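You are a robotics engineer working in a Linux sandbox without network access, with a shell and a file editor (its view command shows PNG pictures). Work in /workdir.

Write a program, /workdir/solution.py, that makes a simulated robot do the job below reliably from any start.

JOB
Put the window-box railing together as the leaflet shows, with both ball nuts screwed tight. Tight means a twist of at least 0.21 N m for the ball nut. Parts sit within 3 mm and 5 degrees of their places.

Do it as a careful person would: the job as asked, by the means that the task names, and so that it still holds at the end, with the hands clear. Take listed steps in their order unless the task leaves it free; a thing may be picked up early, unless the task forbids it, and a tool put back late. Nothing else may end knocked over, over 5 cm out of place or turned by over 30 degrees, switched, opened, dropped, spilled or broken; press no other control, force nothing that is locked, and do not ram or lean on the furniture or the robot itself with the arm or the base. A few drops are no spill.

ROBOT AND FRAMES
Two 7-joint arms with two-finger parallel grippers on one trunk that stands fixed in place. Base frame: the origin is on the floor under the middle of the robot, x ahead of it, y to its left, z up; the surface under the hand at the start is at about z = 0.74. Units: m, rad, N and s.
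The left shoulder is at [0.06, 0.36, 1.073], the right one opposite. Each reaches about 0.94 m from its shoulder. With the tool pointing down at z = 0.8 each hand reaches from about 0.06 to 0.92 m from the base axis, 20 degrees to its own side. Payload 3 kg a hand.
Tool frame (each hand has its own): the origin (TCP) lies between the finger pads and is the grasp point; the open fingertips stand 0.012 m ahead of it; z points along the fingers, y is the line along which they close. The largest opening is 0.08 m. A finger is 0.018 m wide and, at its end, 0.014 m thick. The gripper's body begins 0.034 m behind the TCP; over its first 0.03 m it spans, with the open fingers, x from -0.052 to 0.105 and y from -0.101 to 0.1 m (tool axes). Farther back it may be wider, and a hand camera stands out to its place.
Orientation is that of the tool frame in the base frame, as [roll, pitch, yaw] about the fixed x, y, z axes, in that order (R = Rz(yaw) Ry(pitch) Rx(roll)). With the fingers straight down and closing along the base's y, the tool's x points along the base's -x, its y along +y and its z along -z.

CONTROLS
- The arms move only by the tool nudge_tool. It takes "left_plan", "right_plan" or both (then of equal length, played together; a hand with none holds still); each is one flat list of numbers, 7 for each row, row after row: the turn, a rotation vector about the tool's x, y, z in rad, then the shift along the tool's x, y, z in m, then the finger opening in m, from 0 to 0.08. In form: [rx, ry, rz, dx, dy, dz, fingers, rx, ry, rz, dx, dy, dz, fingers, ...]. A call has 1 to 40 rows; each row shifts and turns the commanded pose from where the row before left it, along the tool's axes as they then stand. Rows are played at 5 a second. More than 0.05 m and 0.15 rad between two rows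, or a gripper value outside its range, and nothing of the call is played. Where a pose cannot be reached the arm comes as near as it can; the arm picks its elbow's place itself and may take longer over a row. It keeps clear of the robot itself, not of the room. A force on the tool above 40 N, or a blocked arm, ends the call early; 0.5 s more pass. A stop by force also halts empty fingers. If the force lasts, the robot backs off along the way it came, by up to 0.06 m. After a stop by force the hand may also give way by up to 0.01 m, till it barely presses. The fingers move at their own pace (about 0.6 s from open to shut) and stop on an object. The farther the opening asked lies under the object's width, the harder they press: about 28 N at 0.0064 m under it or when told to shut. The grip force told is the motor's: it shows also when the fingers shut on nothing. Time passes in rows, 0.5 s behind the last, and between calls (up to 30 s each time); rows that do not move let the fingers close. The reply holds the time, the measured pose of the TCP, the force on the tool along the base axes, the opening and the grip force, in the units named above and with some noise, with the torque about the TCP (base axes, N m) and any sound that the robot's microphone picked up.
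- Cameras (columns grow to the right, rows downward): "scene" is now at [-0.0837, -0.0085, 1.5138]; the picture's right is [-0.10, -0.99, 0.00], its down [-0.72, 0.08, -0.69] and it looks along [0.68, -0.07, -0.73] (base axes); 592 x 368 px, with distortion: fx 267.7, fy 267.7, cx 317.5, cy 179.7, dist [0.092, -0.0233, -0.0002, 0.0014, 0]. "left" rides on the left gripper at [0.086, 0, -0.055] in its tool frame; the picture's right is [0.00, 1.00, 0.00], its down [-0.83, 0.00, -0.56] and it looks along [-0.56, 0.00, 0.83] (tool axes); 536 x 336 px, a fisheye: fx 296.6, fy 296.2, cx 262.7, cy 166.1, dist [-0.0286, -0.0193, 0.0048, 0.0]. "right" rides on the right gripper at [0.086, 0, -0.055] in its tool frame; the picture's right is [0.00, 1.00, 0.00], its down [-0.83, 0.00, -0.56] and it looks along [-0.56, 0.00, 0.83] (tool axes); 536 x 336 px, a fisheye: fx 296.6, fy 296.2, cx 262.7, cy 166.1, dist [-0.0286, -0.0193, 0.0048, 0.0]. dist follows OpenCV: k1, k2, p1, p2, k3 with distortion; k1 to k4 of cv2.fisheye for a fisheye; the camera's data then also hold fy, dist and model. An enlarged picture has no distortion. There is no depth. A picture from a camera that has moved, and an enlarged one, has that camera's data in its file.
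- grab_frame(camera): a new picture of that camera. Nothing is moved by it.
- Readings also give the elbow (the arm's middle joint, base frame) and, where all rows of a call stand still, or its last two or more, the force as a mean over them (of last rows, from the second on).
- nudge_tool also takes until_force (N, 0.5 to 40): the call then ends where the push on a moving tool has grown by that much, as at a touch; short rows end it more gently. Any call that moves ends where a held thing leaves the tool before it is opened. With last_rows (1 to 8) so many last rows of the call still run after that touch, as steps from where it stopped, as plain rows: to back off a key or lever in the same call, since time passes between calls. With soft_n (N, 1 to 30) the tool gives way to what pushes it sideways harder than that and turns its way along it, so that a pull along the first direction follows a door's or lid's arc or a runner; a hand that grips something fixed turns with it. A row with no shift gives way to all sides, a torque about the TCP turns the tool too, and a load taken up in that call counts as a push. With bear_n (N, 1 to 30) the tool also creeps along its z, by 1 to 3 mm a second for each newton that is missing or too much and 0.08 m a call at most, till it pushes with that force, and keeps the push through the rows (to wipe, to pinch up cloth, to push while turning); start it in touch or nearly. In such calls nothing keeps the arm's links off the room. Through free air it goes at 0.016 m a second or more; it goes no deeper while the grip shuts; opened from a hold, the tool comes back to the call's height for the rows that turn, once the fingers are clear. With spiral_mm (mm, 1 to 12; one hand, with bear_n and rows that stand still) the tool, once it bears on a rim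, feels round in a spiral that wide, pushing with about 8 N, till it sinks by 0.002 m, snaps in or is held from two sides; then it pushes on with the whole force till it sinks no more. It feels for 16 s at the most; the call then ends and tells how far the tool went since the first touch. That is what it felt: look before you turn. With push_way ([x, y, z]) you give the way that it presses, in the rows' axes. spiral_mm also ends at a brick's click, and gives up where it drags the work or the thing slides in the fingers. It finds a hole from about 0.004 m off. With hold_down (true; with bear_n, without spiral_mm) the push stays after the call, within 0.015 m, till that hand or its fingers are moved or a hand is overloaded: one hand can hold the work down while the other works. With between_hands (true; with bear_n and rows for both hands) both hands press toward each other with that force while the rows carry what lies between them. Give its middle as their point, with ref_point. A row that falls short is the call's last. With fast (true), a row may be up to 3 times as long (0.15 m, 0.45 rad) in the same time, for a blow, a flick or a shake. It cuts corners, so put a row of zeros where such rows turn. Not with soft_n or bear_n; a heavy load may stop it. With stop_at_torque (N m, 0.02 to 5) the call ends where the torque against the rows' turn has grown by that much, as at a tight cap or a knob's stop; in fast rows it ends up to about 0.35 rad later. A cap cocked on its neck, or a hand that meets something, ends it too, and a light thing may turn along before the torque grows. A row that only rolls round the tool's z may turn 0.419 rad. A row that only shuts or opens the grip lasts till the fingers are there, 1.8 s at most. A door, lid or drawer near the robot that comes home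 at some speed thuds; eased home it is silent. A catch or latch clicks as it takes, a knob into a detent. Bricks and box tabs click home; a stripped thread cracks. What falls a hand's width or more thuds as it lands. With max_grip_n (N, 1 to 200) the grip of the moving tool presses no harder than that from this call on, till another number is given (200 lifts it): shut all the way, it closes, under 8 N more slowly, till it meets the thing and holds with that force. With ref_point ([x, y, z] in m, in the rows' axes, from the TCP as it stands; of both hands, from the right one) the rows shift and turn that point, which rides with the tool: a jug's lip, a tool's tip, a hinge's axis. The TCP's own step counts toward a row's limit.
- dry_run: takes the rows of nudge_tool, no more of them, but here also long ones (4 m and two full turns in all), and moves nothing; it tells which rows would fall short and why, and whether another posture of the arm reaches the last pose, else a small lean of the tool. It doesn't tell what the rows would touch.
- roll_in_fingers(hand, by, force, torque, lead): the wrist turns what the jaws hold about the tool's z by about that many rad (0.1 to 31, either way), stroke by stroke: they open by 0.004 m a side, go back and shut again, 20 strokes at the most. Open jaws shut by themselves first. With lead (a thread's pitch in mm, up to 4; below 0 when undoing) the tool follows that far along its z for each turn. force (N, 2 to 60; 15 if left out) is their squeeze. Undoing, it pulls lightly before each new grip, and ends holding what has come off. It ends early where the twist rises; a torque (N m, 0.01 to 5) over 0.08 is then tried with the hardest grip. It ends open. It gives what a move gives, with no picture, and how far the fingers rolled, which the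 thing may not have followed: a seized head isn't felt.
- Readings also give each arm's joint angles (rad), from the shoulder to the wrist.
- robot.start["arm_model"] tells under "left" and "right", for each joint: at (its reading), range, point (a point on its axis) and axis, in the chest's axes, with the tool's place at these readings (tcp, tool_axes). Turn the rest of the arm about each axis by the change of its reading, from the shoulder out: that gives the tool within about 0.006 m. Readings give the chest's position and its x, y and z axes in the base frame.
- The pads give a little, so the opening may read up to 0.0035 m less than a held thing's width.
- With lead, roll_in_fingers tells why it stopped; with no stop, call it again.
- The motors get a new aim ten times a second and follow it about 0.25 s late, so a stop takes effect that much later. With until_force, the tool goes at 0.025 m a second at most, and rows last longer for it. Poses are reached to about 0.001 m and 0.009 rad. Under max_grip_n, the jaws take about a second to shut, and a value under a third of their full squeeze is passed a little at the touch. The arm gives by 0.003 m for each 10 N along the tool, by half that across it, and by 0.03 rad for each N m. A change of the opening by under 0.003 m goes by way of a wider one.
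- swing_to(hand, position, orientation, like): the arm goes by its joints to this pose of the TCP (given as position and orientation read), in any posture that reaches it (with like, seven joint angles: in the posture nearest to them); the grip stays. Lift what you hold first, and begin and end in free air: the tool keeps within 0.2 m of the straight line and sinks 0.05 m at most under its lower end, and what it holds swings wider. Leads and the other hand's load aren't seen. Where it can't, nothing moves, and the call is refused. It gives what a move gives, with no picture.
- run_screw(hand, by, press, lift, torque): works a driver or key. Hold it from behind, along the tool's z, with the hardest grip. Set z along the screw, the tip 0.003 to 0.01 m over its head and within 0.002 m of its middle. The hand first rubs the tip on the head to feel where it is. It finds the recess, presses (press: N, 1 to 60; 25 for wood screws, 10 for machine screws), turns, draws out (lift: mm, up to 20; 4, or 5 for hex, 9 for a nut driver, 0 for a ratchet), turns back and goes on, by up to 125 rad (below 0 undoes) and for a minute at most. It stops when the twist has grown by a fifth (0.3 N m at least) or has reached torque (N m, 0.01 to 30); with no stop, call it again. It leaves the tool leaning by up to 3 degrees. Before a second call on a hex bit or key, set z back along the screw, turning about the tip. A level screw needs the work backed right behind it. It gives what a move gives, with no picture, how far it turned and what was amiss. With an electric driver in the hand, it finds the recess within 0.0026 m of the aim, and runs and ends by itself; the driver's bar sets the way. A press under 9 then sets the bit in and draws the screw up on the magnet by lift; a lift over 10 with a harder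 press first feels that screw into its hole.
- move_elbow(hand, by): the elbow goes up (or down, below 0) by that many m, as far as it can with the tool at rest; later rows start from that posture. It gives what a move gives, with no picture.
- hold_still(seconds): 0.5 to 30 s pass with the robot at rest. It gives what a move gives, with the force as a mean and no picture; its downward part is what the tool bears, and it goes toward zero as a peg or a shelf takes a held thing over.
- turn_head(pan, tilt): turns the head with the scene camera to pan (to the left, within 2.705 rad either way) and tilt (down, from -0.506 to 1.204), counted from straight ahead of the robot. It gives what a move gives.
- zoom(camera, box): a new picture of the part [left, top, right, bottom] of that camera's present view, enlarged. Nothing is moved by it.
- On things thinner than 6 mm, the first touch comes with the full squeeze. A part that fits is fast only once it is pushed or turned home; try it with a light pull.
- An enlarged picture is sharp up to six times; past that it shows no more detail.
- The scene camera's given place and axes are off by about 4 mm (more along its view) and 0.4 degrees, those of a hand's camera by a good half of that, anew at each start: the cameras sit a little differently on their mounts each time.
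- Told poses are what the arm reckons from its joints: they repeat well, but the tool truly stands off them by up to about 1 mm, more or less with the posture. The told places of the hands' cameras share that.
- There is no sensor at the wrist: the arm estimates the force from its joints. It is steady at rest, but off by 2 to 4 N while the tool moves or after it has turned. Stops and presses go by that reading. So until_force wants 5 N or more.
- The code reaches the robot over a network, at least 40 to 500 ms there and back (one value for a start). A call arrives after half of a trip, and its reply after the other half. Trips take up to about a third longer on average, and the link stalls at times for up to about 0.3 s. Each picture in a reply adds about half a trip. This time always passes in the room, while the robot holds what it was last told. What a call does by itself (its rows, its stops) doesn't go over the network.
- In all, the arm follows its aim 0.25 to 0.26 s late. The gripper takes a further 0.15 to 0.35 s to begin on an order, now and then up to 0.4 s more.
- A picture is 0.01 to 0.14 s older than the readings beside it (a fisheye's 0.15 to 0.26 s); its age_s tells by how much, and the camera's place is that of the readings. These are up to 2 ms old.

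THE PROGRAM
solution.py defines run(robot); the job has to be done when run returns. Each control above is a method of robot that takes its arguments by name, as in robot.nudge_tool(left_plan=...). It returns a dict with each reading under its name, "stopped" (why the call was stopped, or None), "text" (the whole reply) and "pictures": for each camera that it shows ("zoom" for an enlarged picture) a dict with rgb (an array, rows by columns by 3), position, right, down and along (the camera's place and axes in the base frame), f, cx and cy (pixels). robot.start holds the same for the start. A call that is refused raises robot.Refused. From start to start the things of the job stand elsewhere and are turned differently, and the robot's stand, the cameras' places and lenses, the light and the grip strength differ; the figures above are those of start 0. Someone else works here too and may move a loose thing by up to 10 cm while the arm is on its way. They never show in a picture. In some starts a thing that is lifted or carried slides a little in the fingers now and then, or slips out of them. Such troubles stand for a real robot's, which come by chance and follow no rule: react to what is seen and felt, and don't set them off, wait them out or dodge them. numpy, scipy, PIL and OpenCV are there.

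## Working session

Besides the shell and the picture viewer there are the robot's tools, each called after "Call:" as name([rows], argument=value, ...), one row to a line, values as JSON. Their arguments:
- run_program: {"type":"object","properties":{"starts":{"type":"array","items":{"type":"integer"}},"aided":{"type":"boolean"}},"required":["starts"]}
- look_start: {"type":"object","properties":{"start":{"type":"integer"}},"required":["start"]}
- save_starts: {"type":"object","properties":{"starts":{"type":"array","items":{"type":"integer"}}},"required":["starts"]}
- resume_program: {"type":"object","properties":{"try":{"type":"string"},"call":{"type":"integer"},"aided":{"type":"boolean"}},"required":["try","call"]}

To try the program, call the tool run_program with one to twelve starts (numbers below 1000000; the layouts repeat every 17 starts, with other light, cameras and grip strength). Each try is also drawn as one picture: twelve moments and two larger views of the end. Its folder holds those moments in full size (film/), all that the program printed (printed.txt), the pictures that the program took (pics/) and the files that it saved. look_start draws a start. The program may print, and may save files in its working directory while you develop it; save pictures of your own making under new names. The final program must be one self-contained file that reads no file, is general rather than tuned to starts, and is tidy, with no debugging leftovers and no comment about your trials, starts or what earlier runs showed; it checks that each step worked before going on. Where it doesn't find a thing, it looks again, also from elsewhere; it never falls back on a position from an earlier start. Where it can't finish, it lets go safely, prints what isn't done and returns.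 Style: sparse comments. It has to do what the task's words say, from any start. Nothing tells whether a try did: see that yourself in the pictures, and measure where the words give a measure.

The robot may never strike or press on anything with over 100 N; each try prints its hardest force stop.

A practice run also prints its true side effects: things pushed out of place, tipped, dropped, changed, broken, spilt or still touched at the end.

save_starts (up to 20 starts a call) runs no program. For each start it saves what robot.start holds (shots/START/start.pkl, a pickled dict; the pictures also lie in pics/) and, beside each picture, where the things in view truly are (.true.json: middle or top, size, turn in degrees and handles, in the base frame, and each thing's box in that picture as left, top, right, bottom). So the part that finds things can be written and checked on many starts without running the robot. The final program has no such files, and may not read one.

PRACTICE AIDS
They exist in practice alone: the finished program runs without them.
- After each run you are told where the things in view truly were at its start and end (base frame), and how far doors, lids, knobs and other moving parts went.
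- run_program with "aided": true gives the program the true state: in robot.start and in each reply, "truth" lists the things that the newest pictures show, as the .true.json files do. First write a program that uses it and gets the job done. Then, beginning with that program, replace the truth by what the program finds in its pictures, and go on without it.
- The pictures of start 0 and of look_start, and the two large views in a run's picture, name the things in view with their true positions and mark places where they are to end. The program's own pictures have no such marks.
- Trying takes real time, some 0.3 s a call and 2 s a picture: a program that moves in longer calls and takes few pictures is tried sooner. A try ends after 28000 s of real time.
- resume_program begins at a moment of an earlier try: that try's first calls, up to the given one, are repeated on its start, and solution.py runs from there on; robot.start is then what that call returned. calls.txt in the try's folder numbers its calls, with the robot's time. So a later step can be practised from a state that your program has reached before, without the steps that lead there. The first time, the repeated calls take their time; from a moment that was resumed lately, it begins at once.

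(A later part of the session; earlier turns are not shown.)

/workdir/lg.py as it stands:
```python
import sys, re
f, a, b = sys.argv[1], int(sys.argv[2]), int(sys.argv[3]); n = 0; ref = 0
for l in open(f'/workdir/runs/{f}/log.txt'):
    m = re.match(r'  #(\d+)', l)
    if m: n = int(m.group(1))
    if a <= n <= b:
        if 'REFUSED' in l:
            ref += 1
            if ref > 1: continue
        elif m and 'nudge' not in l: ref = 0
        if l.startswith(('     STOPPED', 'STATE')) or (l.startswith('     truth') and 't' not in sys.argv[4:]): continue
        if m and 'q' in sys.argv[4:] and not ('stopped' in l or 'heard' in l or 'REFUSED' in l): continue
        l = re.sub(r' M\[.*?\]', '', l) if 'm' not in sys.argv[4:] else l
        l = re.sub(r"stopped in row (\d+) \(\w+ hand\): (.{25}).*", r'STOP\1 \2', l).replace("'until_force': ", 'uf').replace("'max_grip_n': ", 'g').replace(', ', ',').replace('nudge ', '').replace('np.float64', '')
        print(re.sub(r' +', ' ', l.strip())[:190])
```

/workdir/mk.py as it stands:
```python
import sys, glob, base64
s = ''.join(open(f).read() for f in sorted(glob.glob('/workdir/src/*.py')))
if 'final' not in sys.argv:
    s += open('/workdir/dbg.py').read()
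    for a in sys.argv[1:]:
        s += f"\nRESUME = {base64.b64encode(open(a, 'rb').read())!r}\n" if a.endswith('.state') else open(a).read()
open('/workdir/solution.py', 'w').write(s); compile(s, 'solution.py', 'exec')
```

```bash
cd /workdir && python3 mk.py && (nohup sh -c 'for i in $(seq 1 200); do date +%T; free -m | sed -n 2p; ps -eo rss,pcpu,cmd --sort=-rss | head -4 | cut -c1-100; sleep 30; done' > /tmp/mem.txt 2>&1 &)
```

```text
(no output)
```

Call:
run_program(starts=[34,35,36,37,39,41,44,47,48,49])

```text
start 34: the program ran to its end; ended at 1620 s after 628 calls; force stops 0; side effects: none; picture: runs/028_start34/film.png
truly, at the start (base frame, m): picket middle [0.691, 0.351, 0.848], turned -89.0 degrees; small collar middle [0.803, -0.055, 0.748], turned -117.0 degrees; finial middle [0.673, -0.283, 0.768], turned 143.0 degrees; picket middle [0.743, 0.352, 0.848], turned -89.0 degrees; small collar middle [0.552, -0.198, 0.748], turned 176.0 degrees; finial middle [0.858, 0.002, 0.768], turned -149.0 degrees; picket middle [0.795, 0.352, 0.848], turned -89.0 degrees; small collar middle [0.496, -0.012, 0.748], turned 139.0 degrees; finial middle [0.603, -0.172, 0.768], turned -173.0 degrees; picket middle [0.847, 0.353, 0.848], turned -89.0 degrees; small collar middle [0.727, -0.262, 0.748], turned -31.0 degrees; finial middle [0.591, -0.257, 0.768], turned 1.0 degrees; picket middle [0.899, 0.353, 0.848], turned -89.0 degrees; small collar middle [0.824, 0.086, 0.748], turned 23.0 degrees; finial middle [0.759, -0.323, 0.768], turned 113.0 degrees; top rail middle [0.552, 0.04, 0.747], turned -88.0 degrees
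truly, at the end (base frame, m): picket middle [0.69, 0.049, 0.851], turned 0.0 degrees; small collar middle [0.69, 0.105, 0.794], turned -90.0 degrees; finial middle [0.69, 0.048, 0.958], turned 90.0 degrees; picket middle [0.691, -0.007, 0.852], turned -90.0 degrees; small collar middle [0.69, 0.049, 0.794], turned -180.0 degrees; finial middle [0.691, -0.063, 0.958], turned -180.0 degrees; picket middle [0.69, -0.062, 0.851], turned -90.0 degrees; small collar middle [0.69, -0.062, 0.794], turned 90.0 degrees; finial middle [0.692, 0.161, 0.958], turned 90.0 degrees; picket middle [0.691, 0.105, 0.852], turned -90.0 degrees; small collar middle [0.69, 0.161, 0.794], turned -180.0 degrees; finial middle [0.692, 0.104, 0.958], turned 0.0 degrees; picket middle [0.691, 0.161, 0.852], turned -90.0 degrees; small collar middle [0.69, -0.006, 0.794], turned 90.0 degrees; finial middle [0.692, -0.008, 0.958], turned -180.0 degrees; top rail middle [0.691, 0.049, 0.923], turned -90.0 degrees
The railing is assembled.
calls 628 pictures 89 sim 1620.1 real 2276 cpu 106 rss 451

start 35: the program ran to its end; ended at 1650 s after 696 calls; force stops 0; side effects: none; picture: runs/028_start35/film.png
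truly, at the start (base frame, m): picket middle [0.591, 0.248, 0.848], turned -72.0 degrees; small collar middle [0.497, -0.499, 0.748], turned 90.0 degrees; finial middle [0.497, -0.34, 0.768], turned -54.0 degrees; picket middle [0.64, 0.264, 0.848], turned -72.0 degrees; small collar middle [0.528, -0.443, 0.748], turned -139.0 degrees; finial middle [0.514, -0.114, 0.768], turned 7.0 degrees; picket middle [0.69, 0.279, 0.848], turned -72.0 degrees; small collar middle [0.588, -0.106, 0.748], turned 69.0 degrees; finial middle [0.796, -0.514, 0.768], turned 164.0 degrees; picket middle [0.739, 0.295, 0.848], turned -72.0 degrees; small collar middle [0.82, -0.193, 0.748], turned -112.0 degrees; finial middle [0.78, -0.463, 0.768], turned -58.0 degrees; picket middle [0.789, 0.311, 0.848], turned -72.0 degrees; small collar middle [0.689, -0.295, 0.748], turned 33.0 degrees; finial middle [0.794, 0.007, 0.768], turned -167.0 degrees; top rail middle [0.494, 0.133, 0.747], turned 91.0 degrees
truly, at the end (base frame, m): picket middle [0.69, -0.162, 0.851], turned -90.0 degrees; small collar middle [0.69, -0.107, 0.794], turned -180.0 degrees; finial middle [0.689, -0.163, 0.958], turned -90.0 degrees; picket middle [0.69, 0.061, 0.851], turned 0.0 degrees; small collar middle [0.689, -0.05, 0.794], turned -90.0 degrees; finial middle [0.69, -0.106, 0.958], turned 0.0 degrees; picket middle [0.69, 0.006, 0.852], turned -90.0 degrees; small collar middle [0.689, 0.005, 0.794], turned 90.0 degrees; finial middle [0.689, 0.061, 0.958], turned -90.0 degrees; picket middle [0.69, -0.05, 0.851], turned -90.0 degrees; small collar middle [0.69, -0.162, 0.794], turned 90.0 degrees; finial middle [0.689, -0.049, 0.958], turned 0.0 degrees; picket middle [0.69, -0.106,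 0.851], turned -90.0 degrees; small collar middle [0.689, 0.061, 0.794], turned 0.0 degrees; finial middle [0.689, 0.007, 0.958], turned -90.0 degrees; top rail middle [0.69, -0.05, 0.923], turned 90.0 degrees
The railing is assembled.
#73:a post collar slipped out of the fingers; #151:the grasp missed a picket collar; #404:a picket collar slipped out of the fingers; #602:a finial slipped out of the fingers; carry:finial(fallen); calls 696 pictures 103 sim 1650.0 real 2382 cpu 134 rss 451

start 36: the program ran to its end; ended at 1419 s after 653 calls; force stops 0; side effects: none; picture: runs/028_start36/film.png
truly, at the start (base frame, m): picket middle [0.466, 0.303, 0.848], turned -102.0 degrees; small collar middle [0.441, -0.334, 0.748], turned 84.0 degrees; finial middle [0.463, -0.428, 0.768], turned 167.0 degrees; picket middle [0.517, 0.292, 0.848], turned -102.0 degrees; small collar middle [0.52, -0.408, 0.748], turned -165.0 degrees; finial middle [0.373, -0.1, 0.768], turned 31.0 degrees; picket middle [0.568, 0.28, 0.848], turned -102.0 degrees; small collar middle [0.652, -0.305, 0.748], turned -62.0 degrees; finial middle [0.699, -0.492, 0.768], turned -32.0 degrees; picket middle [0.619, 0.269, 0.848], turned -102.0 degrees; small collar middle [0.743, -0.377, 0.748], turned 31.0 degrees; finial middle [0.815, -0.086, 0.768], turned 24.0 degrees; picket middle [0.67, 0.258, 0.848], turned -102.0 degrees; small collar middle [0.371, -0.271, 0.748], turned -96.0 degrees; finial middle [0.42, -0.271, 0.768], turned 178.0 degrees; top rail middle [0.451, -0.012, 0.747], turned -91.0 degrees
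truly, at the end (base frame, m): picket middle [0.586, 0.078, 0.851], turned -2.0 degrees; small collar middle [0.579, -0.09, 0.794], turned -1.0 degrees; finial middle [0.584, 0.021, 0.958], turned 177.0 degrees; picket middle [0.577, -0.146, 0.851], turned -92.0 degrees; small collar middle [0.585, 0.078, 0.794], turned 88.0 degrees; finial middle [0.581, -0.034, 0.958], turned -2.0 degrees; picket middle [0.579, -0.091, 0.851], turned -92.0 degrees; small collar middle [0.583, 0.022, 0.794], turned 178.0 degrees; finial middle [0.577, -0.147, 0.958], turned -92.0 degrees; picket middle [0.583, 0.021, 0.851], turned -92.0 degrees; small collar middle [0.577, -0.146, 0.794], turned -2.0 degrees; finial middle [0.585, 0.078, 0.958], turned 88.0 degrees; picket middle [0.581, -0.034, 0.851], turned -92.0 degrees; small collar middle [0.581, -0.034, 0.794], turned -92.0 degrees; finial middle [0.579, -0.09, 0.958], turned 178.0 degrees; top rail middle [0.581, -0.035, 0.923], turned -92.0 degrees
The railing is assembled.
#165:the place for a picket cannot be made out; #291:the grasp missed a picket collar; #372:the grasp missed a picket collar; calls 653 pictures 97 sim 1418.6 real 2106 cpu 112 rss 448

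start 37: the program ran to its end; ended at 1357 s after 624 calls; force stops 0; side effects: none; picture: runs/028_start37/film.png
truly, at the start (base frame, m): picket middle [0.476, 0.331, 0.848], turned -76.0 degrees; small collar middle [0.679, -0.348, 0.748], turned -172.0 degrees; finial middle [0.422, -0.357, 0.768], turned -163.0 degrees; picket middle [0.526, 0.343, 0.848], turned -76.0 degrees; small collar middle [0.377, -0.017, 0.748], turned 61.0 degrees; finial middle [0.548, -0.435, 0.768], turned -36.0 degrees; picket middle [0.577, 0.355, 0.848], turned -76.0 degrees; small collar middle [0.392, -0.074, 0.748], turned -152.0 degrees; finial middle [0.741, -0.369, 0.768], turned -23.0 degrees; picket middle [0.627, 0.368, 0.848], turned -76.0 degrees; small collar middle [0.709, 0.045, 0.748], turned 162.0 degrees; finial middle [0.673, -0.274, 0.768], turned -109.0 degrees; picket middle [0.678, 0.38, 0.848], turned -76.0 degrees; small collar middle [0.523, -0.254, 0.748], turned -95.0 degrees; finial middle [0.786, -0.002, 0.768], turned 112.0 degrees; top rail middle [0.445, 0.0, 0.747], turned -90.0 degrees
truly, at the end (base frame, m): picket middle [0.59, 0.112, 0.851], turned 0.0 degrees; small collar middle [0.59, 0.057, 0.794], turned -90.0 degrees; finial middle [0.59, 0.0, 0.958], turned -90.0 degrees; picket middle [0.59, 0.056, 0.851], turned -90.0 degrees; small collar middle [0.589, -0.112, 0.794], turned 90.0 degrees; finial middle [0.59, -0.112, 0.958], turned -90.0 degrees; picket middle [0.59, 0.0, 0.851], turned -90.0 degrees; small collar middle [0.59, -0.057, 0.794], turned -180.0 degrees; finial middle [0.591, 0.056, 0.958], turned 90.0 degrees; picket middle [0.59, -0.056, 0.851], turned -90.0 degrees; small collar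 middle [0.59, 0.112, 0.794], turned 0.0 degrees; finial middle [0.591, -0.056, 0.958], turned 90.0 degrees; picket middle [0.59, -0.112, 0.851], turned -90.0 degrees; small collar middle [0.59, 0.0, 0.794], turned 180.0 degrees; finial middle [0.591, 0.112, 0.958], turned 0.0 degrees; top rail middle [0.59, 0.0, 0.923], turned -90.0 degrees
The railing is assembled.
#98:the grasp missed a post collar; calls 624 pictures 90 sim 1356.7 real 1983 cpu 95 rss 449

start 39: the program ran to its end; ended at 1390 s after 631 calls; force stops 0; side effects: none; picture: runs/028_start39/film.png
truly, at the start (base frame, m): picket middle [0.508, 0.367, 0.848], turned -102.0 degrees; small collar middle [0.493, -0.04, 0.748], turned -131.0 degrees; finial middle [0.575, -0.371, 0.768], turned 178.0 degrees; picket middle [0.559, 0.356, 0.848], turned -102.0 degrees; small collar middle [0.789, -0.207, 0.748], turned 43.0 degrees; finial middle [0.81, -0.435, 0.768], turned 94.0 degrees; picket middle [0.61, 0.344, 0.848], turned -102.0 degrees; small collar middle [0.826, -0.083, 0.748], turned -172.0 degrees; finial middle [0.483, -0.184, 0.768], turned -166.0 degrees; picket middle [0.66, 0.333, 0.848], turned -102.0 degrees; small collar middle [0.49, -0.119, 0.748], turned 46.0 degrees; finial middle [0.565, -0.485, 0.768], turned 164.0 degrees; picket middle [0.711, 0.322, 0.848], turned -102.0 degrees; small collar middle [0.66, -0.435, 0.748], turned 105.0 degrees; finial middle [0.794, 0.012, 0.768], turned 93.0 degrees; top rail middle [0.545, 0.0, 0.747], turned -90.0 degrees
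truly, at the end (base frame, m): picket middle [0.69, -0.111, 0.851], turned -90.0 degrees; small collar middle [0.689, 0.112, 0.794], turned -90.0 degrees; finial middle [0.69, 0.058, 0.958], turned -90.0 degrees; picket middle [0.69, -0.055, 0.851], turned -90.0 degrees; small collar middle [0.689, -0.112, 0.794], turned -90.0 degrees; finial middle [0.69, -0.112, 0.958], turned 90.0 degrees; picket middle [0.69, 0.001, 0.851], turned -90.0 degrees; small collar middle [0.689, 0.001, 0.794], turned -90.0 degrees; finial middle [0.69, -0.054, 0.958], turned 180.0 degrees; picket middle [0.69, 0.113, 0.852], turned -90.0 degrees; small collar middle [0.689, 0.056, 0.794], turned 90.0 degrees; finial middle [0.69, 0.001, 0.958], turned 179.0 degrees; picket middle [0.69, 0.057, 0.851], turned -90.0 degrees; small collar middle [0.69, -0.056, 0.794], turned -180.0 degrees; finial middle [0.689, 0.114, 0.958], turned 180.0 degrees; top rail middle [0.69, 0.002, 0.923], turned -90.0 degrees
The railing is assembled.
#423:the grasp missed a ball nut; calls 631 pictures 90 sim 1390.1 real 2142 cpu 107 rss 447

start 41: the program ran to its end; ended at 1356 s after 620 calls; force stops 0; side effects: none; picture: runs/028_start41/film.png
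truly, at the start (base frame, m): picket middle [0.531, 0.362, 0.848], turned -98.0 degrees; small collar middle [0.736, -0.179, 0.748], turned 55.0 degrees; finial middle [0.489, -0.487, 0.768], turned -25.0 degrees; picket middle [0.582, 0.355, 0.848], turned -98.0 degrees; small collar middle [0.623, -0.453, 0.748], turned 157.0 degrees; finial middle [0.739, -0.242, 0.768], turned 90.0 degrees; picket middle [0.634, 0.347, 0.848], turned -98.0 degrees; small collar middle [0.389, -0.314, 0.748], turned -100.0 degrees; finial middle [0.535, -0.237, 0.768], turned 133.0 degrees; picket middle [0.685, 0.34, 0.848], turned -98.0 degrees; small collar middle [0.743, -0.125, 0.748], turned 56.0 degrees; finial middle [0.727, -0.044, 0.768], turned 163.0 degrees; picket middle [0.737, 0.333, 0.848], turned -98.0 degrees; small collar middle [0.69, -0.505, 0.748], turned -21.0 degrees; finial middle [0.644, -0.341, 0.768], turned 20.0 degrees; top rail middle [0.443, 0.046, 0.747], turned -104.0 degrees
truly, at the end (base frame, m): picket middle [0.59, -0.111, 0.851], turned -90.0 degrees; small collar middle [0.59, 0.113, 0.794], turned 0.0 degrees; finial middle [0.589, -0.111, 0.958], turned -91.0 degrees; picket middle [0.59, -0.056, 0.851], turned -90.0 degrees; small collar middle [0.59, -0.055, 0.794], turned -90.0 degrees; finial middle [0.591, 0.058, 0.958], turned 180.0 degrees; picket middle [0.59, 0.0, 0.851], turned -90.0 degrees; small collar middle [0.59, 0.001, 0.794], turned 0.0 degrees; finial middle [0.591, 0.114, 0.958], turned 180.0 degrees; picket middle [0.59, 0.057, 0.851], turned -90.0 degrees; small collar middle [0.59, 0.057, 0.794], turned -90.0 degrees; finial middle [0.591, -0.055, 0.958], turned -90.0 degrees; picket middle [0.59, 0.113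, 0.852], turned -90.0 degrees; small collar middle [0.59, -0.111, 0.794], turned 90.0 degrees; finial middle [0.591, 0.001, 0.958], turned 90.0 degrees; top rail middle [0.59, 0.0, 0.923], turned -90.0 degrees
The railing is assembled.
#266:the grasp missed a picket collar; calls 620 pictures 90 sim 1356.1 real 2130 cpu 104 rss 447

start 44: the program ran to its end; ended at 1529 s after 697 calls; force stops 0; side effects: none; picture: runs/028_start44/film.png
truly, at the start (base frame, m): picket middle [0.524, 0.306, 0.848], turned -95.0 degrees; small collar middle [0.446, -0.186, 0.748], turned -100.0 degrees; finial middle [0.592, -0.439, 0.768], turned 172.0 degrees; picket middle [0.576, 0.301, 0.848], turned -95.0 degrees; small collar middle [0.665, -0.377, 0.748], turned 32.0 degrees; finial middle [0.735, -0.256, 0.768], turned 129.0 degrees; picket middle [0.628, 0.296, 0.848], turned -95.0 degrees; small collar middle [0.511, -0.283, 0.748], turned -43.0 degrees; finial middle [0.734, -0.458, 0.768], turned -8.0 degrees; picket middle [0.68, 0.292, 0.848], turned -95.0 degrees; small collar middle [0.517, -0.345, 0.748], turned 66.0 degrees; finial middle [0.583, -0.532, 0.768], turned -60.0 degrees; picket middle [0.731, 0.287, 0.848], turned -95.0 degrees; small collar middle [0.585, -0.295, 0.748], turned -106.0 degrees; finial middle [0.735, -0.083, 0.768], turned -112.0 degrees; top rail middle [0.527, -0.045, 0.747], turned 95.0 degrees
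truly, at the end (base frame, m): picket middle [0.64, 0.056, 0.851], turned -90.0 degrees; small collar middle [0.64, -0.055, 0.794], turned 0.0 degrees; finial middle [0.641, -0.055, 0.958], turned -90.0 degrees; picket middle [0.641, 0.112, 0.851], turned 0.0 degrees; small collar middle [0.64, 0.055, 0.794], turned 90.0 degrees; finial middle [0.641, 0.0, 0.958], turned 89.0 degrees; picket middle [0.64, -0.056, 0.851], turned -90.0 degrees; small collar middle [0.64, -0.112, 0.794], turned 0.0 degrees; finial middle [0.681, -0.089, 0.751], turned 47.0 degrees; picket middle [0.641, 0.0, 0.851], turned 0.0 degrees; small collar middle [0.641, 0.0, 0.794], turned 90.0 degrees; finial middle [0.641, -0.112, 0.958], turned -90.0 degrees; picket middle [0.64, -0.112, 0.851], turned -90.0 degrees; small collar middle [0.64, 0.112, 0.794], turned -90.0 degrees; finial middle [0.641, 0.055, 0.958], turned -90.0 degrees; top rail middle [0.64, -0.001, 0.923], turned 90.0 degrees
-1]: raise SystemError('repeats')
                                                                            ^^^^^^^^^^^^^^^^^^^^^^^^^^^^
SystemError: repeats

#296:a picket collar slipped out of the fingers; #498:a ball nut slipped out of the fingers; #590:a finial slipped out of the fingers; #635:a finial slipped out of the fingers; #661:no finial can be reached; #665:no finial can be reached; #680:no finial can be reached; #697:no finial can be reached; calls 697 pictures 118 sim 1525.7 real 2419 cpu 266 rss 448

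start 47: the program ran to its end; ended at 1263 s after 598 calls; force stops 0; side effects: none; picture: runs/028_start47/film.png
truly, at the start (base frame, m): picket middle [0.574, 0.244, 0.848], turned -68.0 degrees; small collar middle [0.436, -0.078, 0.748], turned -112.0 degrees; finial middle [0.651, -0.45, 0.768], turned -25.0 degrees; picket middle [0.622, 0.264, 0.848], turned -68.0 degrees; small collar middle [0.638, -0.339, 0.748], turned -59.0 degrees; finial middle [0.406, -0.345, 0.768], turned 48.0 degrees; picket middle [0.67, 0.284, 0.848], turned -68.0 degrees; small collar middle [0.474, -0.166, 0.748], turned -94.0 degrees; finial middle [0.439, -0.297, 0.768], turned -6.0 degrees; picket middle [0.718, 0.304, 0.848], turned -68.0 degrees; small collar middle [0.573, -0.314, 0.748], turned 162.0 degrees; finial middle [0.75, -0.027, 0.768], turned -95.0 degrees; picket middle [0.766, 0.324, 0.848], turned -68.0 degrees; small collar middle [0.708, -0.424, 0.748], turned -18.0 degrees; finial middle [0.739, -0.537, 0.768], turned 61.0 degrees; top rail middle [0.691, -0.046, 0.747], turned -90.0 degrees
truly, at the end (base frame, m): picket middle [0.589, 0.062, 0.851], turned 0.0 degrees; small collar middle [0.59, -0.163, 0.794], turned 180.0 degrees; finial middle [0.591, -0.051, 0.958], turned 0.0 degrees; picket middle [0.589, 0.006, 0.851], turned -90.0 degrees; small collar middle [0.589, 0.061, 0.794], turned 0.0 degrees; finial middle [0.589, -0.163, 0.958], turned 1.0 degrees; picket middle [0.59, -0.05, 0.851], turned -90.0 degrees; small collar middle [0.589, -0.106, 0.794], turned -90.0 degrees; finial middle [0.589, 0.005, 0.958], turned 0.0 degrees; picket middle [0.589, -0.107, 0.851], turned -90.0 degrees; small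 collar middle [0.589, -0.051, 0.794], turned 90.0 degrees; finial middle [0.59, -0.108, 0.958], turned 0.0 degrees; picket middle [0.589, -0.162, 0.851], turned -90.0 degrees; small collar middle [0.589, 0.005, 0.794], turned -180.0 degrees; finial middle [0.588, 0.062, 0.958], turned 90.0 degrees; top rail middle [0.589, -0.051, 0.923], turned -90.0 degrees
The railing is assembled.
calls 598 pictures 86 sim 1263.0 real 1929 cpu 82 rss 450

start 48: the program ran to its end; ended at 1400 s after 626 calls; force stops 0; side effects: none; picture: runs/028_start48/film.png
truly, at the start (base frame, m): picket middle [0.449, 0.34, 0.848], turned -96.0 degrees; small collar middle [0.39, -0.213, 0.748], turned -84.0 degrees; finial middle [0.44, -0.244, 0.768], turned 153.0 degrees; picket middle [0.501, 0.334, 0.848], turned -96.0 degrees; small collar middle [0.698, -0.051, 0.748], turned -153.0 degrees; finial middle [0.617, -0.315, 0.768], turned -162.0 degrees; picket middle [0.552, 0.329, 0.848], turned -96.0 degrees; small collar middle [0.408, -0.029, 0.748], turned 57.0 degrees; finial middle [0.452, -0.147, 0.768], turned 14.0 degrees; picket middle [0.604, 0.323, 0.848], turned -96.0 degrees; small collar middle [0.508, -0.234, 0.748], turned 126.0 degrees; finial middle [0.653, -0.435, 0.768], turned -142.0 degrees; picket middle [0.656, 0.317, 0.848], turned -96.0 degrees; small collar middle [0.433, 0.033, 0.748], turned -141.0 degrees; finial middle [0.68, 0.027, 0.768], turned 177.0 degrees; top rail middle [0.498, 0.019, 0.747], turned 90.0 degrees
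truly, at the end (base frame, m): picket middle [0.588, 0.056, 0.851], turned -91.0 degrees; small collar middle [0.588, 0.056, 0.794], turned -1.0 degrees; finial middle [0.587, -0.056, 0.958], turned 179.0 degrees; picket middle [0.587, -0.056, 0.851], turned -91.0 degrees; small collar middle [0.587, 0.0, 0.794], turned 89.0 degrees; finial middle [0.587, 0.056, 0.958], turned -91.0 degrees; picket middle [0.586, -0.112, 0.851], turned -91.0 degrees; small collar middle [0.587, -0.056, 0.794], turned -1.0 degrees; finial middle [0.587, -0.001, 0.958], turned 89.0 degrees; picket middle [0.589, 0.112, 0.851], turned -91.0 degrees; small collar middle [0.588, 0.112, 0.794], turned 89.0 degrees; finial middle [0.587, -0.112, 0.958], turned 179.0 degrees; picket middle [0.587, 0.0, 0.851], turned -91.0 degrees; small collar middle [0.586, -0.112, 0.794], turned 180.0 degrees; finial middle [0.589, 0.111, 0.958], turned 89.0 degrees; top rail middle [0.588, -0.001, 0.923], turned 89.0 degrees
The railing is assembled.
#74:the grasp missed a post collar; #250:a picket is not where it was; calls 626 pictures 93 sim 1400.2 real 2065 cpu 124 rss 450

start 49: the program ran to its end; ended at 2247 s after 1059 calls; force stops 0; side effects: finial on the floor; picture: runs/028_start49/film.png
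truly, at the start (base frame, m): picket middle [0.587, 0.311, 0.848], turned -91.0 degrees; small collar middle [0.579, -0.421, 0.748], turned 86.0 degrees; finial middle [0.768, -0.256, 0.768], turned -69.0 degrees; picket middle [0.639, 0.311, 0.848], turned -91.0 degrees; small collar middle [0.629, -0.233, 0.748], turned -92.0 degrees; finial middle [0.582, -0.289, 0.768], turned 179.0 degrees; picket middle [0.691, 0.31, 0.848], turned -91.0 degrees; small collar middle [0.742, -0.362, 0.748], turned -19.0 degrees; finial middle [0.488, -0.212, 0.768], turned -152.0 degrees; picket middle [0.743, 0.309, 0.848], turned -91.0 degrees; small collar middle [0.865, -0.38, 0.748], turned -109.0 degrees; finial middle [0.833, -0.041, 0.768], turned -32.0 degrees; picket middle [0.795, 0.308, 0.848], turned -91.0 degrees; small collar middle [0.791, -0.175, 0.748], turned -162.0 degrees; finial middle [0.733, -0.445, 0.768], turned 118.0 degrees; top rail middle [0.534, 0.051, 0.747], turned -96.0 degrees
truly, at the end (base frame, m): picket middle [0.69, 0.057, 0.851], turned 0.0 degrees; small collar middle [0.69, 0.001, 0.794], turned -90.0 degrees; finial middle [0.69, 0.001, 0.958], turned -180.0 degrees; picket middle [0.69, 0.001, 0.851], turned -90.0 degrees; small collar middle [0.689, 0.113, 0.794], turned -180.0 degrees; finial middle [-0.465, -0.228, 0.014], turned -101.0 degrees; picket middle [0.69, 0.113, 0.851], turned 90.0 degrees; small collar middle [0.69, -0.055, 0.794], turned 0.0 degrees; finial middle [0.691, -0.055, 0.958], turned -90.0 degrees; picket middle [0.69, -0.055, 0.852], turned -90.0 degrees; small collar middle [0.69, 0.057, 0.794], turned -90.0 degrees; finial middle [0.69, 0.056, 0.958], turned 1.0 degrees; picket middle [0.69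, -0.111, 0.851], turned -90.0 degrees; small collar middle [0.69, -0.111, 0.794], turned 90.0 degrees; finial middle [0.69, -0.112, 0.958], turned 91.0 degrees; top rail middle [0.691, 0.002, 0.923], turned -90.0 degrees
-1]: raise SystemError('repeats')
                                                                            ^^^^^^^^^^^^^^^^^^^^^^^^^^^^
SystemError: repeats

#99:the grasp missed a post collar; #229:a picket slipped out of the fingers; #272:a picket is not where it was; #405:a picket collar slipped out of the fingers; #599:a finial slipped out of the fingers; #675:a finial slipped out of the fingers; #775:a finial slipped out of the fingers; #860:a finial is not to be found; #924:a finial is not to be found; #992:a finial is not to be found; #1059:a finial is not to be found; calls 1059 pictures 226 sim 2245.4 real 3081 cpu 238 rss 448
```

```bash
cd /workdir; grep -A3 "^1[34]:[0-5][05]:[0-2]" /tmp/mem.txt | head -24; cat t16.py; python3 t16.py 028
```

```text
14:00:13
Mem:            3984        1418        2366          13         431        2566
  RSS %CPU CMD
--
14:05:13
Mem:            3984        2229        1481          13         508        1755
  RSS %CPU CMD
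--
14:10:14
Mem:            3984        2238        1519          13         462        1746
  RSS %CPU CMD
--
14:15:14
Mem:            3984        2239        1464          13         520        1745
  RSS %CPU CMD
--
14:20:14
Mem:            3984        2230        1531          13         464        1754
  RSS %CPU CMD
import re, glob, sys
for f in sorted(glob.glob(f'runs/{sys.argv[1]}_start*/log.txt')):
    L = open(f).read().split('\n'); takes = 0; t0 = None; out = []
    for i, l in enumerate(L):
        if l.startswith('take '): takes += 1; tk = l; seq = []; t0 = None
        m = re.match(r'  #(\d+) ([\d.]+) (\w+) (\w) (\d*) (\{.*?\})? ?p\[(.*?)\] w([\d.]+)', l)
        if m and takes:
            if t0 is None and m.group(6) and 'max_grip' in m.group(6): t0 = float(m.group(2))
            elif t0: seq.append(f"{m.group(3)[:2]}@{float(m.group(2)) - t0:.1f}z{float(m.group(7).split(',')[2]):.2f}")
            if 'left the tool' in l:
                nxt = [x for x in L[i:i + 400] if x.startswith('   ' + tk.split('[')[0][5:])][:1]
                out.append(f"  #{m.group(1)} take{takes} {tk[5:50]} | {' '.join(seq[-6:])} | at [{m.group(7)}] -> {nxt and nxt[0].split('[')[1]}")
    print(f, 'takes', takes); print('\n'.join(out))
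runs/028_start34/log.txt takes 25

runs/028_start35/log.txt takes 30
  #73 take1 post collar [ 0.6065 -0.3556  0.7493] yaw 9 t | nu@1.0z0.77 nu@2.2z0.77 | at [0.6058, -0.355, 0.7746] ->  0.6036 -0.3452  0.7494] yaw 13 tilt 0
  #404 take18 picket collar [ 0.689  -0.2956  0.7484] yaw 3 | nu@1.1z0.77 nu@3.6z0.77 | at [0.689, -0.299, 0.7746] ->  0.6901 -0.2997  0.7484] yaw 34 tilt 0
  #602 take26 finial [ 0.7963 -0.5146  0.7677] yaw 75 tilt  | nu@1.3z0.78 nu@4.4z0.84 sw@7.0z0.84 sw@9.7z0.84 | at [0.4989, -0.1598, 0.8413] ->  0.5436 -0.1534  0.751 ] yaw -149 tilt 90
runs/028_start36/log.txt takes 25

runs/028_start37/log.txt takes 25

runs/028_start39/log.txt takes 25

runs/028_start41/log.txt takes 25

runs/028_start44/log.txt takes 28
  #590 take25 finial [ 0.7329 -0.4581  0.7677] yaw -6 tilt  | nu@0.9z0.78 nu@3.1z0.88 sw@5.5z0.88 nu@7.0z1.01 | at [0.7783, -0.0789, 1.0085] ->  0.6813 -0.0899  0.751 ] yaw -177 tilt 90
  #635 take27 finial [0.5695 0.0956 0.7678] yaw 0 tilt 0 ri | nu@0.8z0.78 nu@2.4z0.84 sw@3.5z0.84 sw@6.3z0.84 | at [0.5013, 0.1303, 0.8442] -> 0.5009 0.1121 0.7678] yaw 36 tilt 0
runs/028_start47/log.txt takes 23

runs/028_start48/log.txt takes 26

runs/028_start49/log.txt takes 30
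```

```bash
cd /workdir && python3 lg.py 028_start44 583 640 | cut -c1-170; echo ======; python3 lg.py 028_start49 592 602 | cut -c1-170;  python3 lg.py 028_start49 668 678 | cut -c1-170; python3 lg.py 028_start49 765 778 | cut -c1-170
```

```text
#584 1289.3 r 7 p[0.7337,-0.4593,0.8156] w0.0418 F[-1.2,-2.9,-0.5] q[-0.0,1.7,0.0,0.7,-0.0]
#585 1291.8 r 3 {uf8} p[0.7321,-0.4582,0.7663] w0.0418 F[0.8,0.1,-2.3] q[-0.0,1.6,0.0,0.7,-0.0]
#586 1293.9 r 2 {g200} p[0.7321,-0.4582,0.7664] w0.0217 F[0.7,0.4,-2.3] q[-0.0,1.6,0.0,0.7,-0.0]
#587 1294.8 r 2 p[0.7326,-0.4583,0.7813] w0.0217 F[-0.3,-0.1,-4.5] q[-0.0,1.7,0.0,0.7,-0.0]
insert
#588 1297.0 r 3 p[0.7316,-0.4585,0.8758] w0.0217 F[0.4,3.2,-1.1] q[-0.0,1.7,0.0,0.8,-0.0]
#589 1299.4 swing r p[0.7782,-0.08,0.8762] w0.0217 F[0.7,2.1,-3.3] q[0.0,1.1,-0.0,1.1,-1.2]
#590 1300.9 r 3 p[0.7783,-0.0789,1.0085] w0.0 F[0.3,0.0,-1.1] q[0.0,1.0,-0.0,1.3,-1.2] ['STOP3 the held thing left the t
TROUBLE a finial slipped out of the fingers
recover
#591 1302.5 r 2 {g200} p[0.7788,-0.0785,1.0077] w0.0496 F[1.2,0.8,-1.1] q[0.0,1.0,-0.0,1.3,-1.2]
look_round
#592 1305.4 swing r p[0.6908,-0.0785,1.07] w0.0496 F[-0.5,-0.5,-1.9] q[-0.0,1.2,0.1,1.5,0.4]
#595 1309.0 swing r p[0.6907,0.0222,1.0698] w0.0496 F[0.0,0.7,-0.2] q[0.0,0.8,0.1,1.6,0.5]
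#598 1312.3 swing r p[0.7333,-0.1794,1.0712] w0.0496 F[0.8,2.3,-1.6] q[-0.0,0.8,0.1,1.8,0.2]
inspect finial [ 0.6813 -0.0896 0.751 ] yaw -177 tilt 90
fit v091_inspect settle finial d[0.4,-1.0,-0.0,-0.0,-0.0,-92.3] s 0.42 like 0.72 cl 0.52
fit v091_inspect settle finial d[0.1,-0.3,0.0,-0.0,0.0,-59.8] s 0.78 like 0.97 cl 0.82
-> 0.78 finial [ 0.6813 -0.0899 0.751 ] yaw -177 tilt 90 [-0.05 1. -0. ]
missing {}
finial [ 0.6813 -0.0899 0.751 ] yaw -177 tilt 90
advance finial 0.0
take finial [0.5696 0.0256 0.7678] yaw -90 tilt 0 right cost 1.06 open 0.042 hand yaw -180 z [ 0.15 0. -0.99] > yaw -90 z [ 0. 0.15 -0.99] at [0.64 0.001 0.954]
#602 1320.4 swing r p[0.534,0.0257,0.9945] w0.0496 F[0.6,-0.1,-0.6] q[0.1,2.0,-0.2,0.8,0.8]
fit v092_aim settle finial d[-0.6,-0.3,0.0,-0.0,-0.0,0.9] s 0.88 like 0.97 cl 0.90
#605 1323.7 r 7 p[0.5624,0.0244,0.8154] w0.0415 F[-0.2,0.8,1.4] q[-0.0,2.0,-0.2,0.5,0.8]
#606 1326.2 r 3 {uf8} p[0.5696,0.0255,0.7658] w0.0415 F[0.3,-0.2,-1.5] q[-0.0,1.9,-0.2,0.4,0.8]
#607 1327.6 r 2 {g200} p[0.5698,0.0257,0.767] w0.0217 F[0.5,-1.0,0.4] q[-0.0,1.9,-0.2,0.4,0.8]
#608 1328.5 r 1 p[0.5694,0.0255,0.7816] w0.0217 F[-0.6,0.4,-2.0] q[-0.0,1.9,-0.2,0.4,0.8]
insert
#609 1330.1 r 2 p[0.5688,0.0256,0.8447] w0.0217 F[-1.4,1.5,-4.2] q[-0.0,2.0,-0.2,0.5,0.8]
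#610 1331.2 swing r p[0.4999,0.025,0.8459] w0.0217 F[-0.1,0.6,-2.5] q[-0.0,2.2,-0.2,0.4,0.9]
#611 1334.5 swing r p[0.5015,0.0807,0.8458] w0.0217 F[0.5,-0.5,-2.7] q[0.0,2.0,0.2,0.5,-1.0]
#612 1335.9 r 4 p[0.5011,0.0807,1.0052] w0.0217 F[0.8,1.7,-6.1] q[0.0,2.0,0.1,0.8,-0.9]
#613 1337.9 r 7 p[0.6406,0.0018,1.007] w0.0217 F[1.1,0.0,-1.7] q[-0.1,1.7,0.2,1.0,-1.2]
fit v093_sight measure finial d[-0.0,0.6,-1.1,-7.7,0.3,-0.3] s 0.84 like 0.95 cl 0.75
fit v093_sight measure finial d[-0.4,-0.2,0.3,-5.8,-0.2,0.5] s 0.55 like 0.98 cl 0.59
fit v093_sight sight picket d[0.1,-0.0,0.0,5.3,12.7,0.4] s 1.00 like -0.40 cl 0.90
#616 1340.1 r 1 p[0.6407,-0.0003,0.9857] w0.0217 F[1.7,-1.0,-2.7] q[-0.1,1.7,0.2,0.9,-1.2]
#617 1340.8 r 1 p[0.6401,-0.0007,0.9845] w0.0217 F[1.8,-1.3,-3.0] q[-0.1,1.7,0.2,0.9,-1.2]
#618 1342.8 r 7 {uf10} p[0.641,-0.0005,0.9569] w0.0217 F[-1.3,2.2,3.0] q[-0.1,1.7,0.2,0.9,-1.2]
#619 1344.6 r 2 {g200} p[0.641,-0.0006,0.9569] w0.0328 F[0.0,2.2,-1.3] q[-0.1,1.7,0.2,0.9,-1.2]
#620 1345.5 r 2 p[0.6402,-0.0092,1.0081] w0.0328 F[-0.7,0.5,0.0] q[-0.1,1.7,0.2,1.0,-1.2]
seated finial 0.0
fit v094_seated seated finial d[1.8,-1.6,0.5,0.0,-0.0,-6.6] s 0.78 like 0.88 cl 0.81
-> finial [ 0.6418 -0.0007 0.9577] yaw -1 tilt 0
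advance finial 0.056
take finial [0.5695 0.0956 0.7678] yaw 0 tilt 0 right cost 0.63 open 0.042 hand yaw -180 z [ 0.15 0. -0.99] > yaw -90 z [ 0. 0.15 -0.99] at [0.64 0.057 0.954]
#623 1348.7 r 1 p[0.6404,-0.0092,1.0407] w0.0328 F[-1.1,1.2,-1.2] q[-0.1,1.7,0.2,1.0,-1.1]
#624 1352.2 swing r p[0.5339,0.0959,1.0397] w0.0328 F[-3.1,4.0,-0.3] q[-0.0,1.8,-0.1,1.0,0.8]
#625 1353.1 r 1 p[0.5353,0.0955,0.995] w0.0328 F[-2.3,1.6,-0.6] q[-0.0,1.8,-0.1,0.9,0.9]
fit v095_aim settle finial d[-0.7,0.1,0.0,0.0,-0.0,1.1] s 0.90 like 0.97 cl 0.90
#628 1356.4 r 7 p[0.5605,0.0944,0.815] w0.0418 F[-1.6,2.7,1.1] q[-0.0,1.8,-0.2,0.6,0.9]
#629 1358.9 r 3 {uf8} p[0.5671,0.0943,0.7659] w0.0418 F[-0.6,-2.6,-0.5] q[-0.0,1.7,-0.2,0.5,0.9]
#630 1359.7 r 1 {uf8} p[0.5686,0.0946,0.766] w0.0418 F[-0.3,0.2,-0.3] q[-0.0,1.7,-0.2,0.5,0.9]
#631 1361.5 r 2 {g200} p[0.5688,0.0947,0.7661] w0.0217 F[0.0,0.1,0.4] q[-0.0,1.7,-0.2,0.5,0.9]
#632 1362.3 r 1 p[0.5687,0.095,0.7805] w0.0217 F[-0.2,0.4,-2.8] q[-0.0,1.7,-0.2,0.5,0.9]
insert
#633 1363.9 r 2 p[0.5683,0.0949,0.8445] w0.0217 F[0.9,-0.3,-0.8] q[-0.0,1.8,-0.2,0.6,0.9]
#634 1365.0 swing r p[0.4985,0.0953,0.8445] w0.0217 F[-0.7,-0.1,0.2] q[-0.0,2.0,-0.2,0.5,1.0]
#635 1367.8 swing r p[0.5013,0.1303,0.8442] w0.0 F[2.9,1.4,-1.0] q[0.0,1.9,0.1,0.5,-0.6] ['stopped (right hand): the held thing left the tool; the commanded pose is now t
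TROUBLE a finial slipped out of the fingers
recover
#636 1369.2 r 2 {g200} p[0.5013,0.1302,0.8441] w0.0505 F[2.0,1.1,-1.1] q[0.0,1.9,0.1,0.5,-0.6]
look_round
#637 1370.7 r 4 p[0.5012,0.1304,1.0006] w0.0505 F[0.3,1.2,-1.5] q[0.0,1.8,0.1,0.8,-0.6]
#638 1374.0 swing r p[0.2993,-0.6206,1.1503] w0.0505 F[-0.2,-0.8,0.0] q[0.0,2.5,0.0,1.3,-0.2]
#639 1377.7 swing l p[0.4556,0.131,1.0697] w0.0461 F[1.0,0.8,1.4] q[0.0,2.2,0.1,1.4,0.4]
inspect finial [0.5015 0.1125 0.7677] yaw 36 tilt 0
fit v097_inspect settle finial d[-0.6,-0.4,0.0,0.0,-0.0,-21.3] s 0.80 like 0.90 cl 0.84
fit v097_inspect settle finial d[0.1,0.2,-0.0,-0.0,-0.0,11.2] s 0.41 like 0.51 cl 0.28
-> 0.8 finial [0.5009 0.1121 0.7678] yaw 36 tilt 0 [-0. -0. 1.]
missing {}
finial [0.5009 0.1121 0.7678] yaw 36 tilt 0
advance finial 0.056
take finial [0.5009 0.1121 0.7678] yaw 36 tilt 0 left cost 0.36 open 0.042 hand yaw 36 z [ 0. 0. -1.] > yaw 90 z [ 0. -0. -1.] at [0.64 0.057 0.954]
======
#594 1467.5 r 7 p[0.5828,-0.2879,0.8165] w0.0415 F[0.1,1.1,1.2] q[-0.0,2.3,0.0,0.4,-1.4]
#595 1470.3 r 3 {uf8} p[0.5823,-0.2878,0.7664] w0.0415 F[-0.9,-1.3,-0.4] q[-0.0,2.3,0.0,0.4,-1.4]
#596 1471.9 r 2 {g200} p[0.5821,-0.288,0.7657] w0.0217 F[-0.7,-1.1,-0.7] q[-0.0,2.3,0.0,0.4,-1.4]
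#597 1472.9 r 1 p[0.5817,-0.2884,0.7803] w0.0217 F[-0.2,-0.9,-2.2] q[-0.0,2.3,0.0,0.4,-1.4]
insert
#598 1474.7 r 2 p[0.5813,-0.2882,0.8412] w0.0217 F[-0.5,-1.4,-2.0] q[0.0,2.3,0.0,0.5,-1.4]
#599 1476.5 swing r p[0.5003,-0.1083,0.8406] w0.0 F[-0.1,-1.3,-0.8] q[-0.0,2.4,0.0,0.5,-1.1] ['heard: thud']
TROUBLE a finial slipped out of the fingers
recover
#600 1478.3 r 2 {g200} p[0.5004,-0.1085,0.8406] w0.0503 F[-0.1,-0.8,-0.8] q[-0.0,2.4,0.0,0.5,-1.1] ['heard: thud,thud,thud,thud']
look_round
#601 1481.3 swing r p[0.4547,-0.1087,1.0704] w0.0503 F[1.7,-4.0,-2.8] q[-0.1,2.1,0.1,1.4,0.5]
#668 1594.7 l 7 p[0.6119,0.0953,0.8152] w0.042 F[-2.7,-0.4,-0.2] q[-0.0,2.1,-0.1,0.4,0.6]
#669 1597.5 l 3 {uf8} p[0.6203,0.0952,0.7663] w0.042 F[-0.3,-2.0,0.5] q[-0.0,2.0,-0.1,0.3,0.6]
#670 1599.6 l 2 {g200} p[0.6203,0.0959,0.7661] w0.0217 F[-1.7,-0.9,0.5] q[-0.0,2.0,-0.1,0.3,0.6]
#671 1600.8 l 2 p[0.6203,0.096,0.7808] w0.0217 F[-2.1,-0.3,-2.7] q[-0.0,2.0,-0.1,0.3,0.6]
insert
#672 1602.7 l 2 p[0.6198,0.0962,0.8446] w0.0217 F[-0.1,-0.7,0.0] q[-0.0,2.1,-0.1,0.5,0.6]
#673 1604.0 swing l p[0.5506,0.0962,0.8439] w0.0217 F[0.4,-0.6,-1.4] q[-0.0,2.3,-0.2,0.4,0.7]
#674 1607.7 swing l p[0.5523,0.0816,0.8445] w0.0217 F[2.1,0.9,-0.3] q[0.0,2.2,0.3,0.5,-1.3]
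#675 1609.4 l 4 p[0.5521,0.0813,1.0047] w0.0 F[2.0,1.0,1.1] q[0.0,2.1,0.2,0.8,-1.2] ['heard: thud']
TROUBLE a finial slipped out of the fingers
recover
#676 1611.2 l 2 {g200} p[0.5521,0.0812,1.0048] w0.0503 F[2.6,0.9,1.5] q[0.0,2.1,0.2,0.8,-1.2]
look_round
#677 1614.5 swing l p[0.5075,0.0808,1.0697] w0.0503 F[-0.3,-1.8,0.9] q[-0.0,1.9,0.1,1.4,0.5]
inspect finial [0.5525 0.0822 0.7677] yaw -1 tilt 0
fit v114_inspect settle finial d[0.7,-0.5,0.0,0.0,-0.0,-26.1] s 0.79 like 0.92 cl 0.80
fit v114_inspect settle finial d[-0.6,-0.5,0.0,0.0,0.0,10.1] s 0.36 like 0.56 cl 0.37
-> 0.79 finial [0.5532 0.0817 0.7678] yaw -1 tilt 0 [-0. -0. 1.]
#767 1764.7 r 7 p[0.6123,-0.0106,0.8158] w0.0418 F[2.9,-2.4,0.3] q[-0.0,1.9,-0.2,0.5,0.7]
#768 1767.5 r 3 {uf8} p[0.6211,-0.0104,0.7648] w0.0418 F[-1.5,0.1,-0.3] q[-0.0,1.8,-0.2,0.4,0.7]
#769 1768.5 r 1 {uf8} p[0.621,-0.0093,0.7661] w0.0418 F[-0.2,0.2,0.1] q[-0.0,1.8,-0.2,0.4,0.7]
#770 1770.1 r 2 {g200} p[0.6211,-0.009,0.7665] w0.0217 F[-0.3,-0.1,-0.6] q[-0.0,1.8,-0.2,0.4,0.7]
#771 1771.3 r 2 p[0.6202,-0.009,0.7813] w0.0217 F[-0.1,-1.0,-2.5] q[-0.0,1.8,-0.2,0.5,0.7]
insert
#772 1773.0 r 2 p[0.62,-0.009,0.8448] w0.0217 F[0.4,0.0,-2.8] q[-0.0,1.9,-0.1,0.6,0.7]
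#773 1774.4 swing r p[0.5498,-0.0086,0.8449] w0.0217 F[0.3,-0.7,-3.6] q[-0.0,2.1,-0.2,0.5,0.8]
#774 1778.1 swing r p[0.5523,-0.0226,0.8452] w0.0217 F[-2.4,0.8,0.3] q[0.0,2.1,0.2,0.5,-1.2]
#775 1779.7 r 4 p[0.5515,-0.0236,1.0049] w0.0 F[-2.1,1.9,0.7] q[0.0,2.0,0.2,0.8,-1.1] ['heard: thud']
TROUBLE a finial slipped out of the fingers
recover
#776 1781.5 r 2 {g200} p[0.5516,-0.0235,1.005] w0.0503 F[-2.0,1.2,0.8] q[0.0,2.0,0.2,0.8,-1.1]
look_round
#777 1784.7 swing r p[0.5066,-0.0245,1.0706] w0.0503 F[-1.2,-0.1,-0.8] q[-0.1,1.8,0.2,1.4,0.5]
inspect finial [ 0.5509 -0.0208 0.7677] yaw 3 tilt 0
fit v140_inspect settle finial d[0.3,-0.6,0.0,-0.0,-0.0,0.0] s 0.83 like 0.93 cl 0.81
fit v140_inspect settle finial d[0.6,-0.7,0.0,0.0,0.0,20.8] s 0.32 like 0.57 cl 0.37
-> 0.83 finial [ 0.5513 -0.0215 0.7678] yaw 89 tilt 0 [-0. 0. 1.]
```

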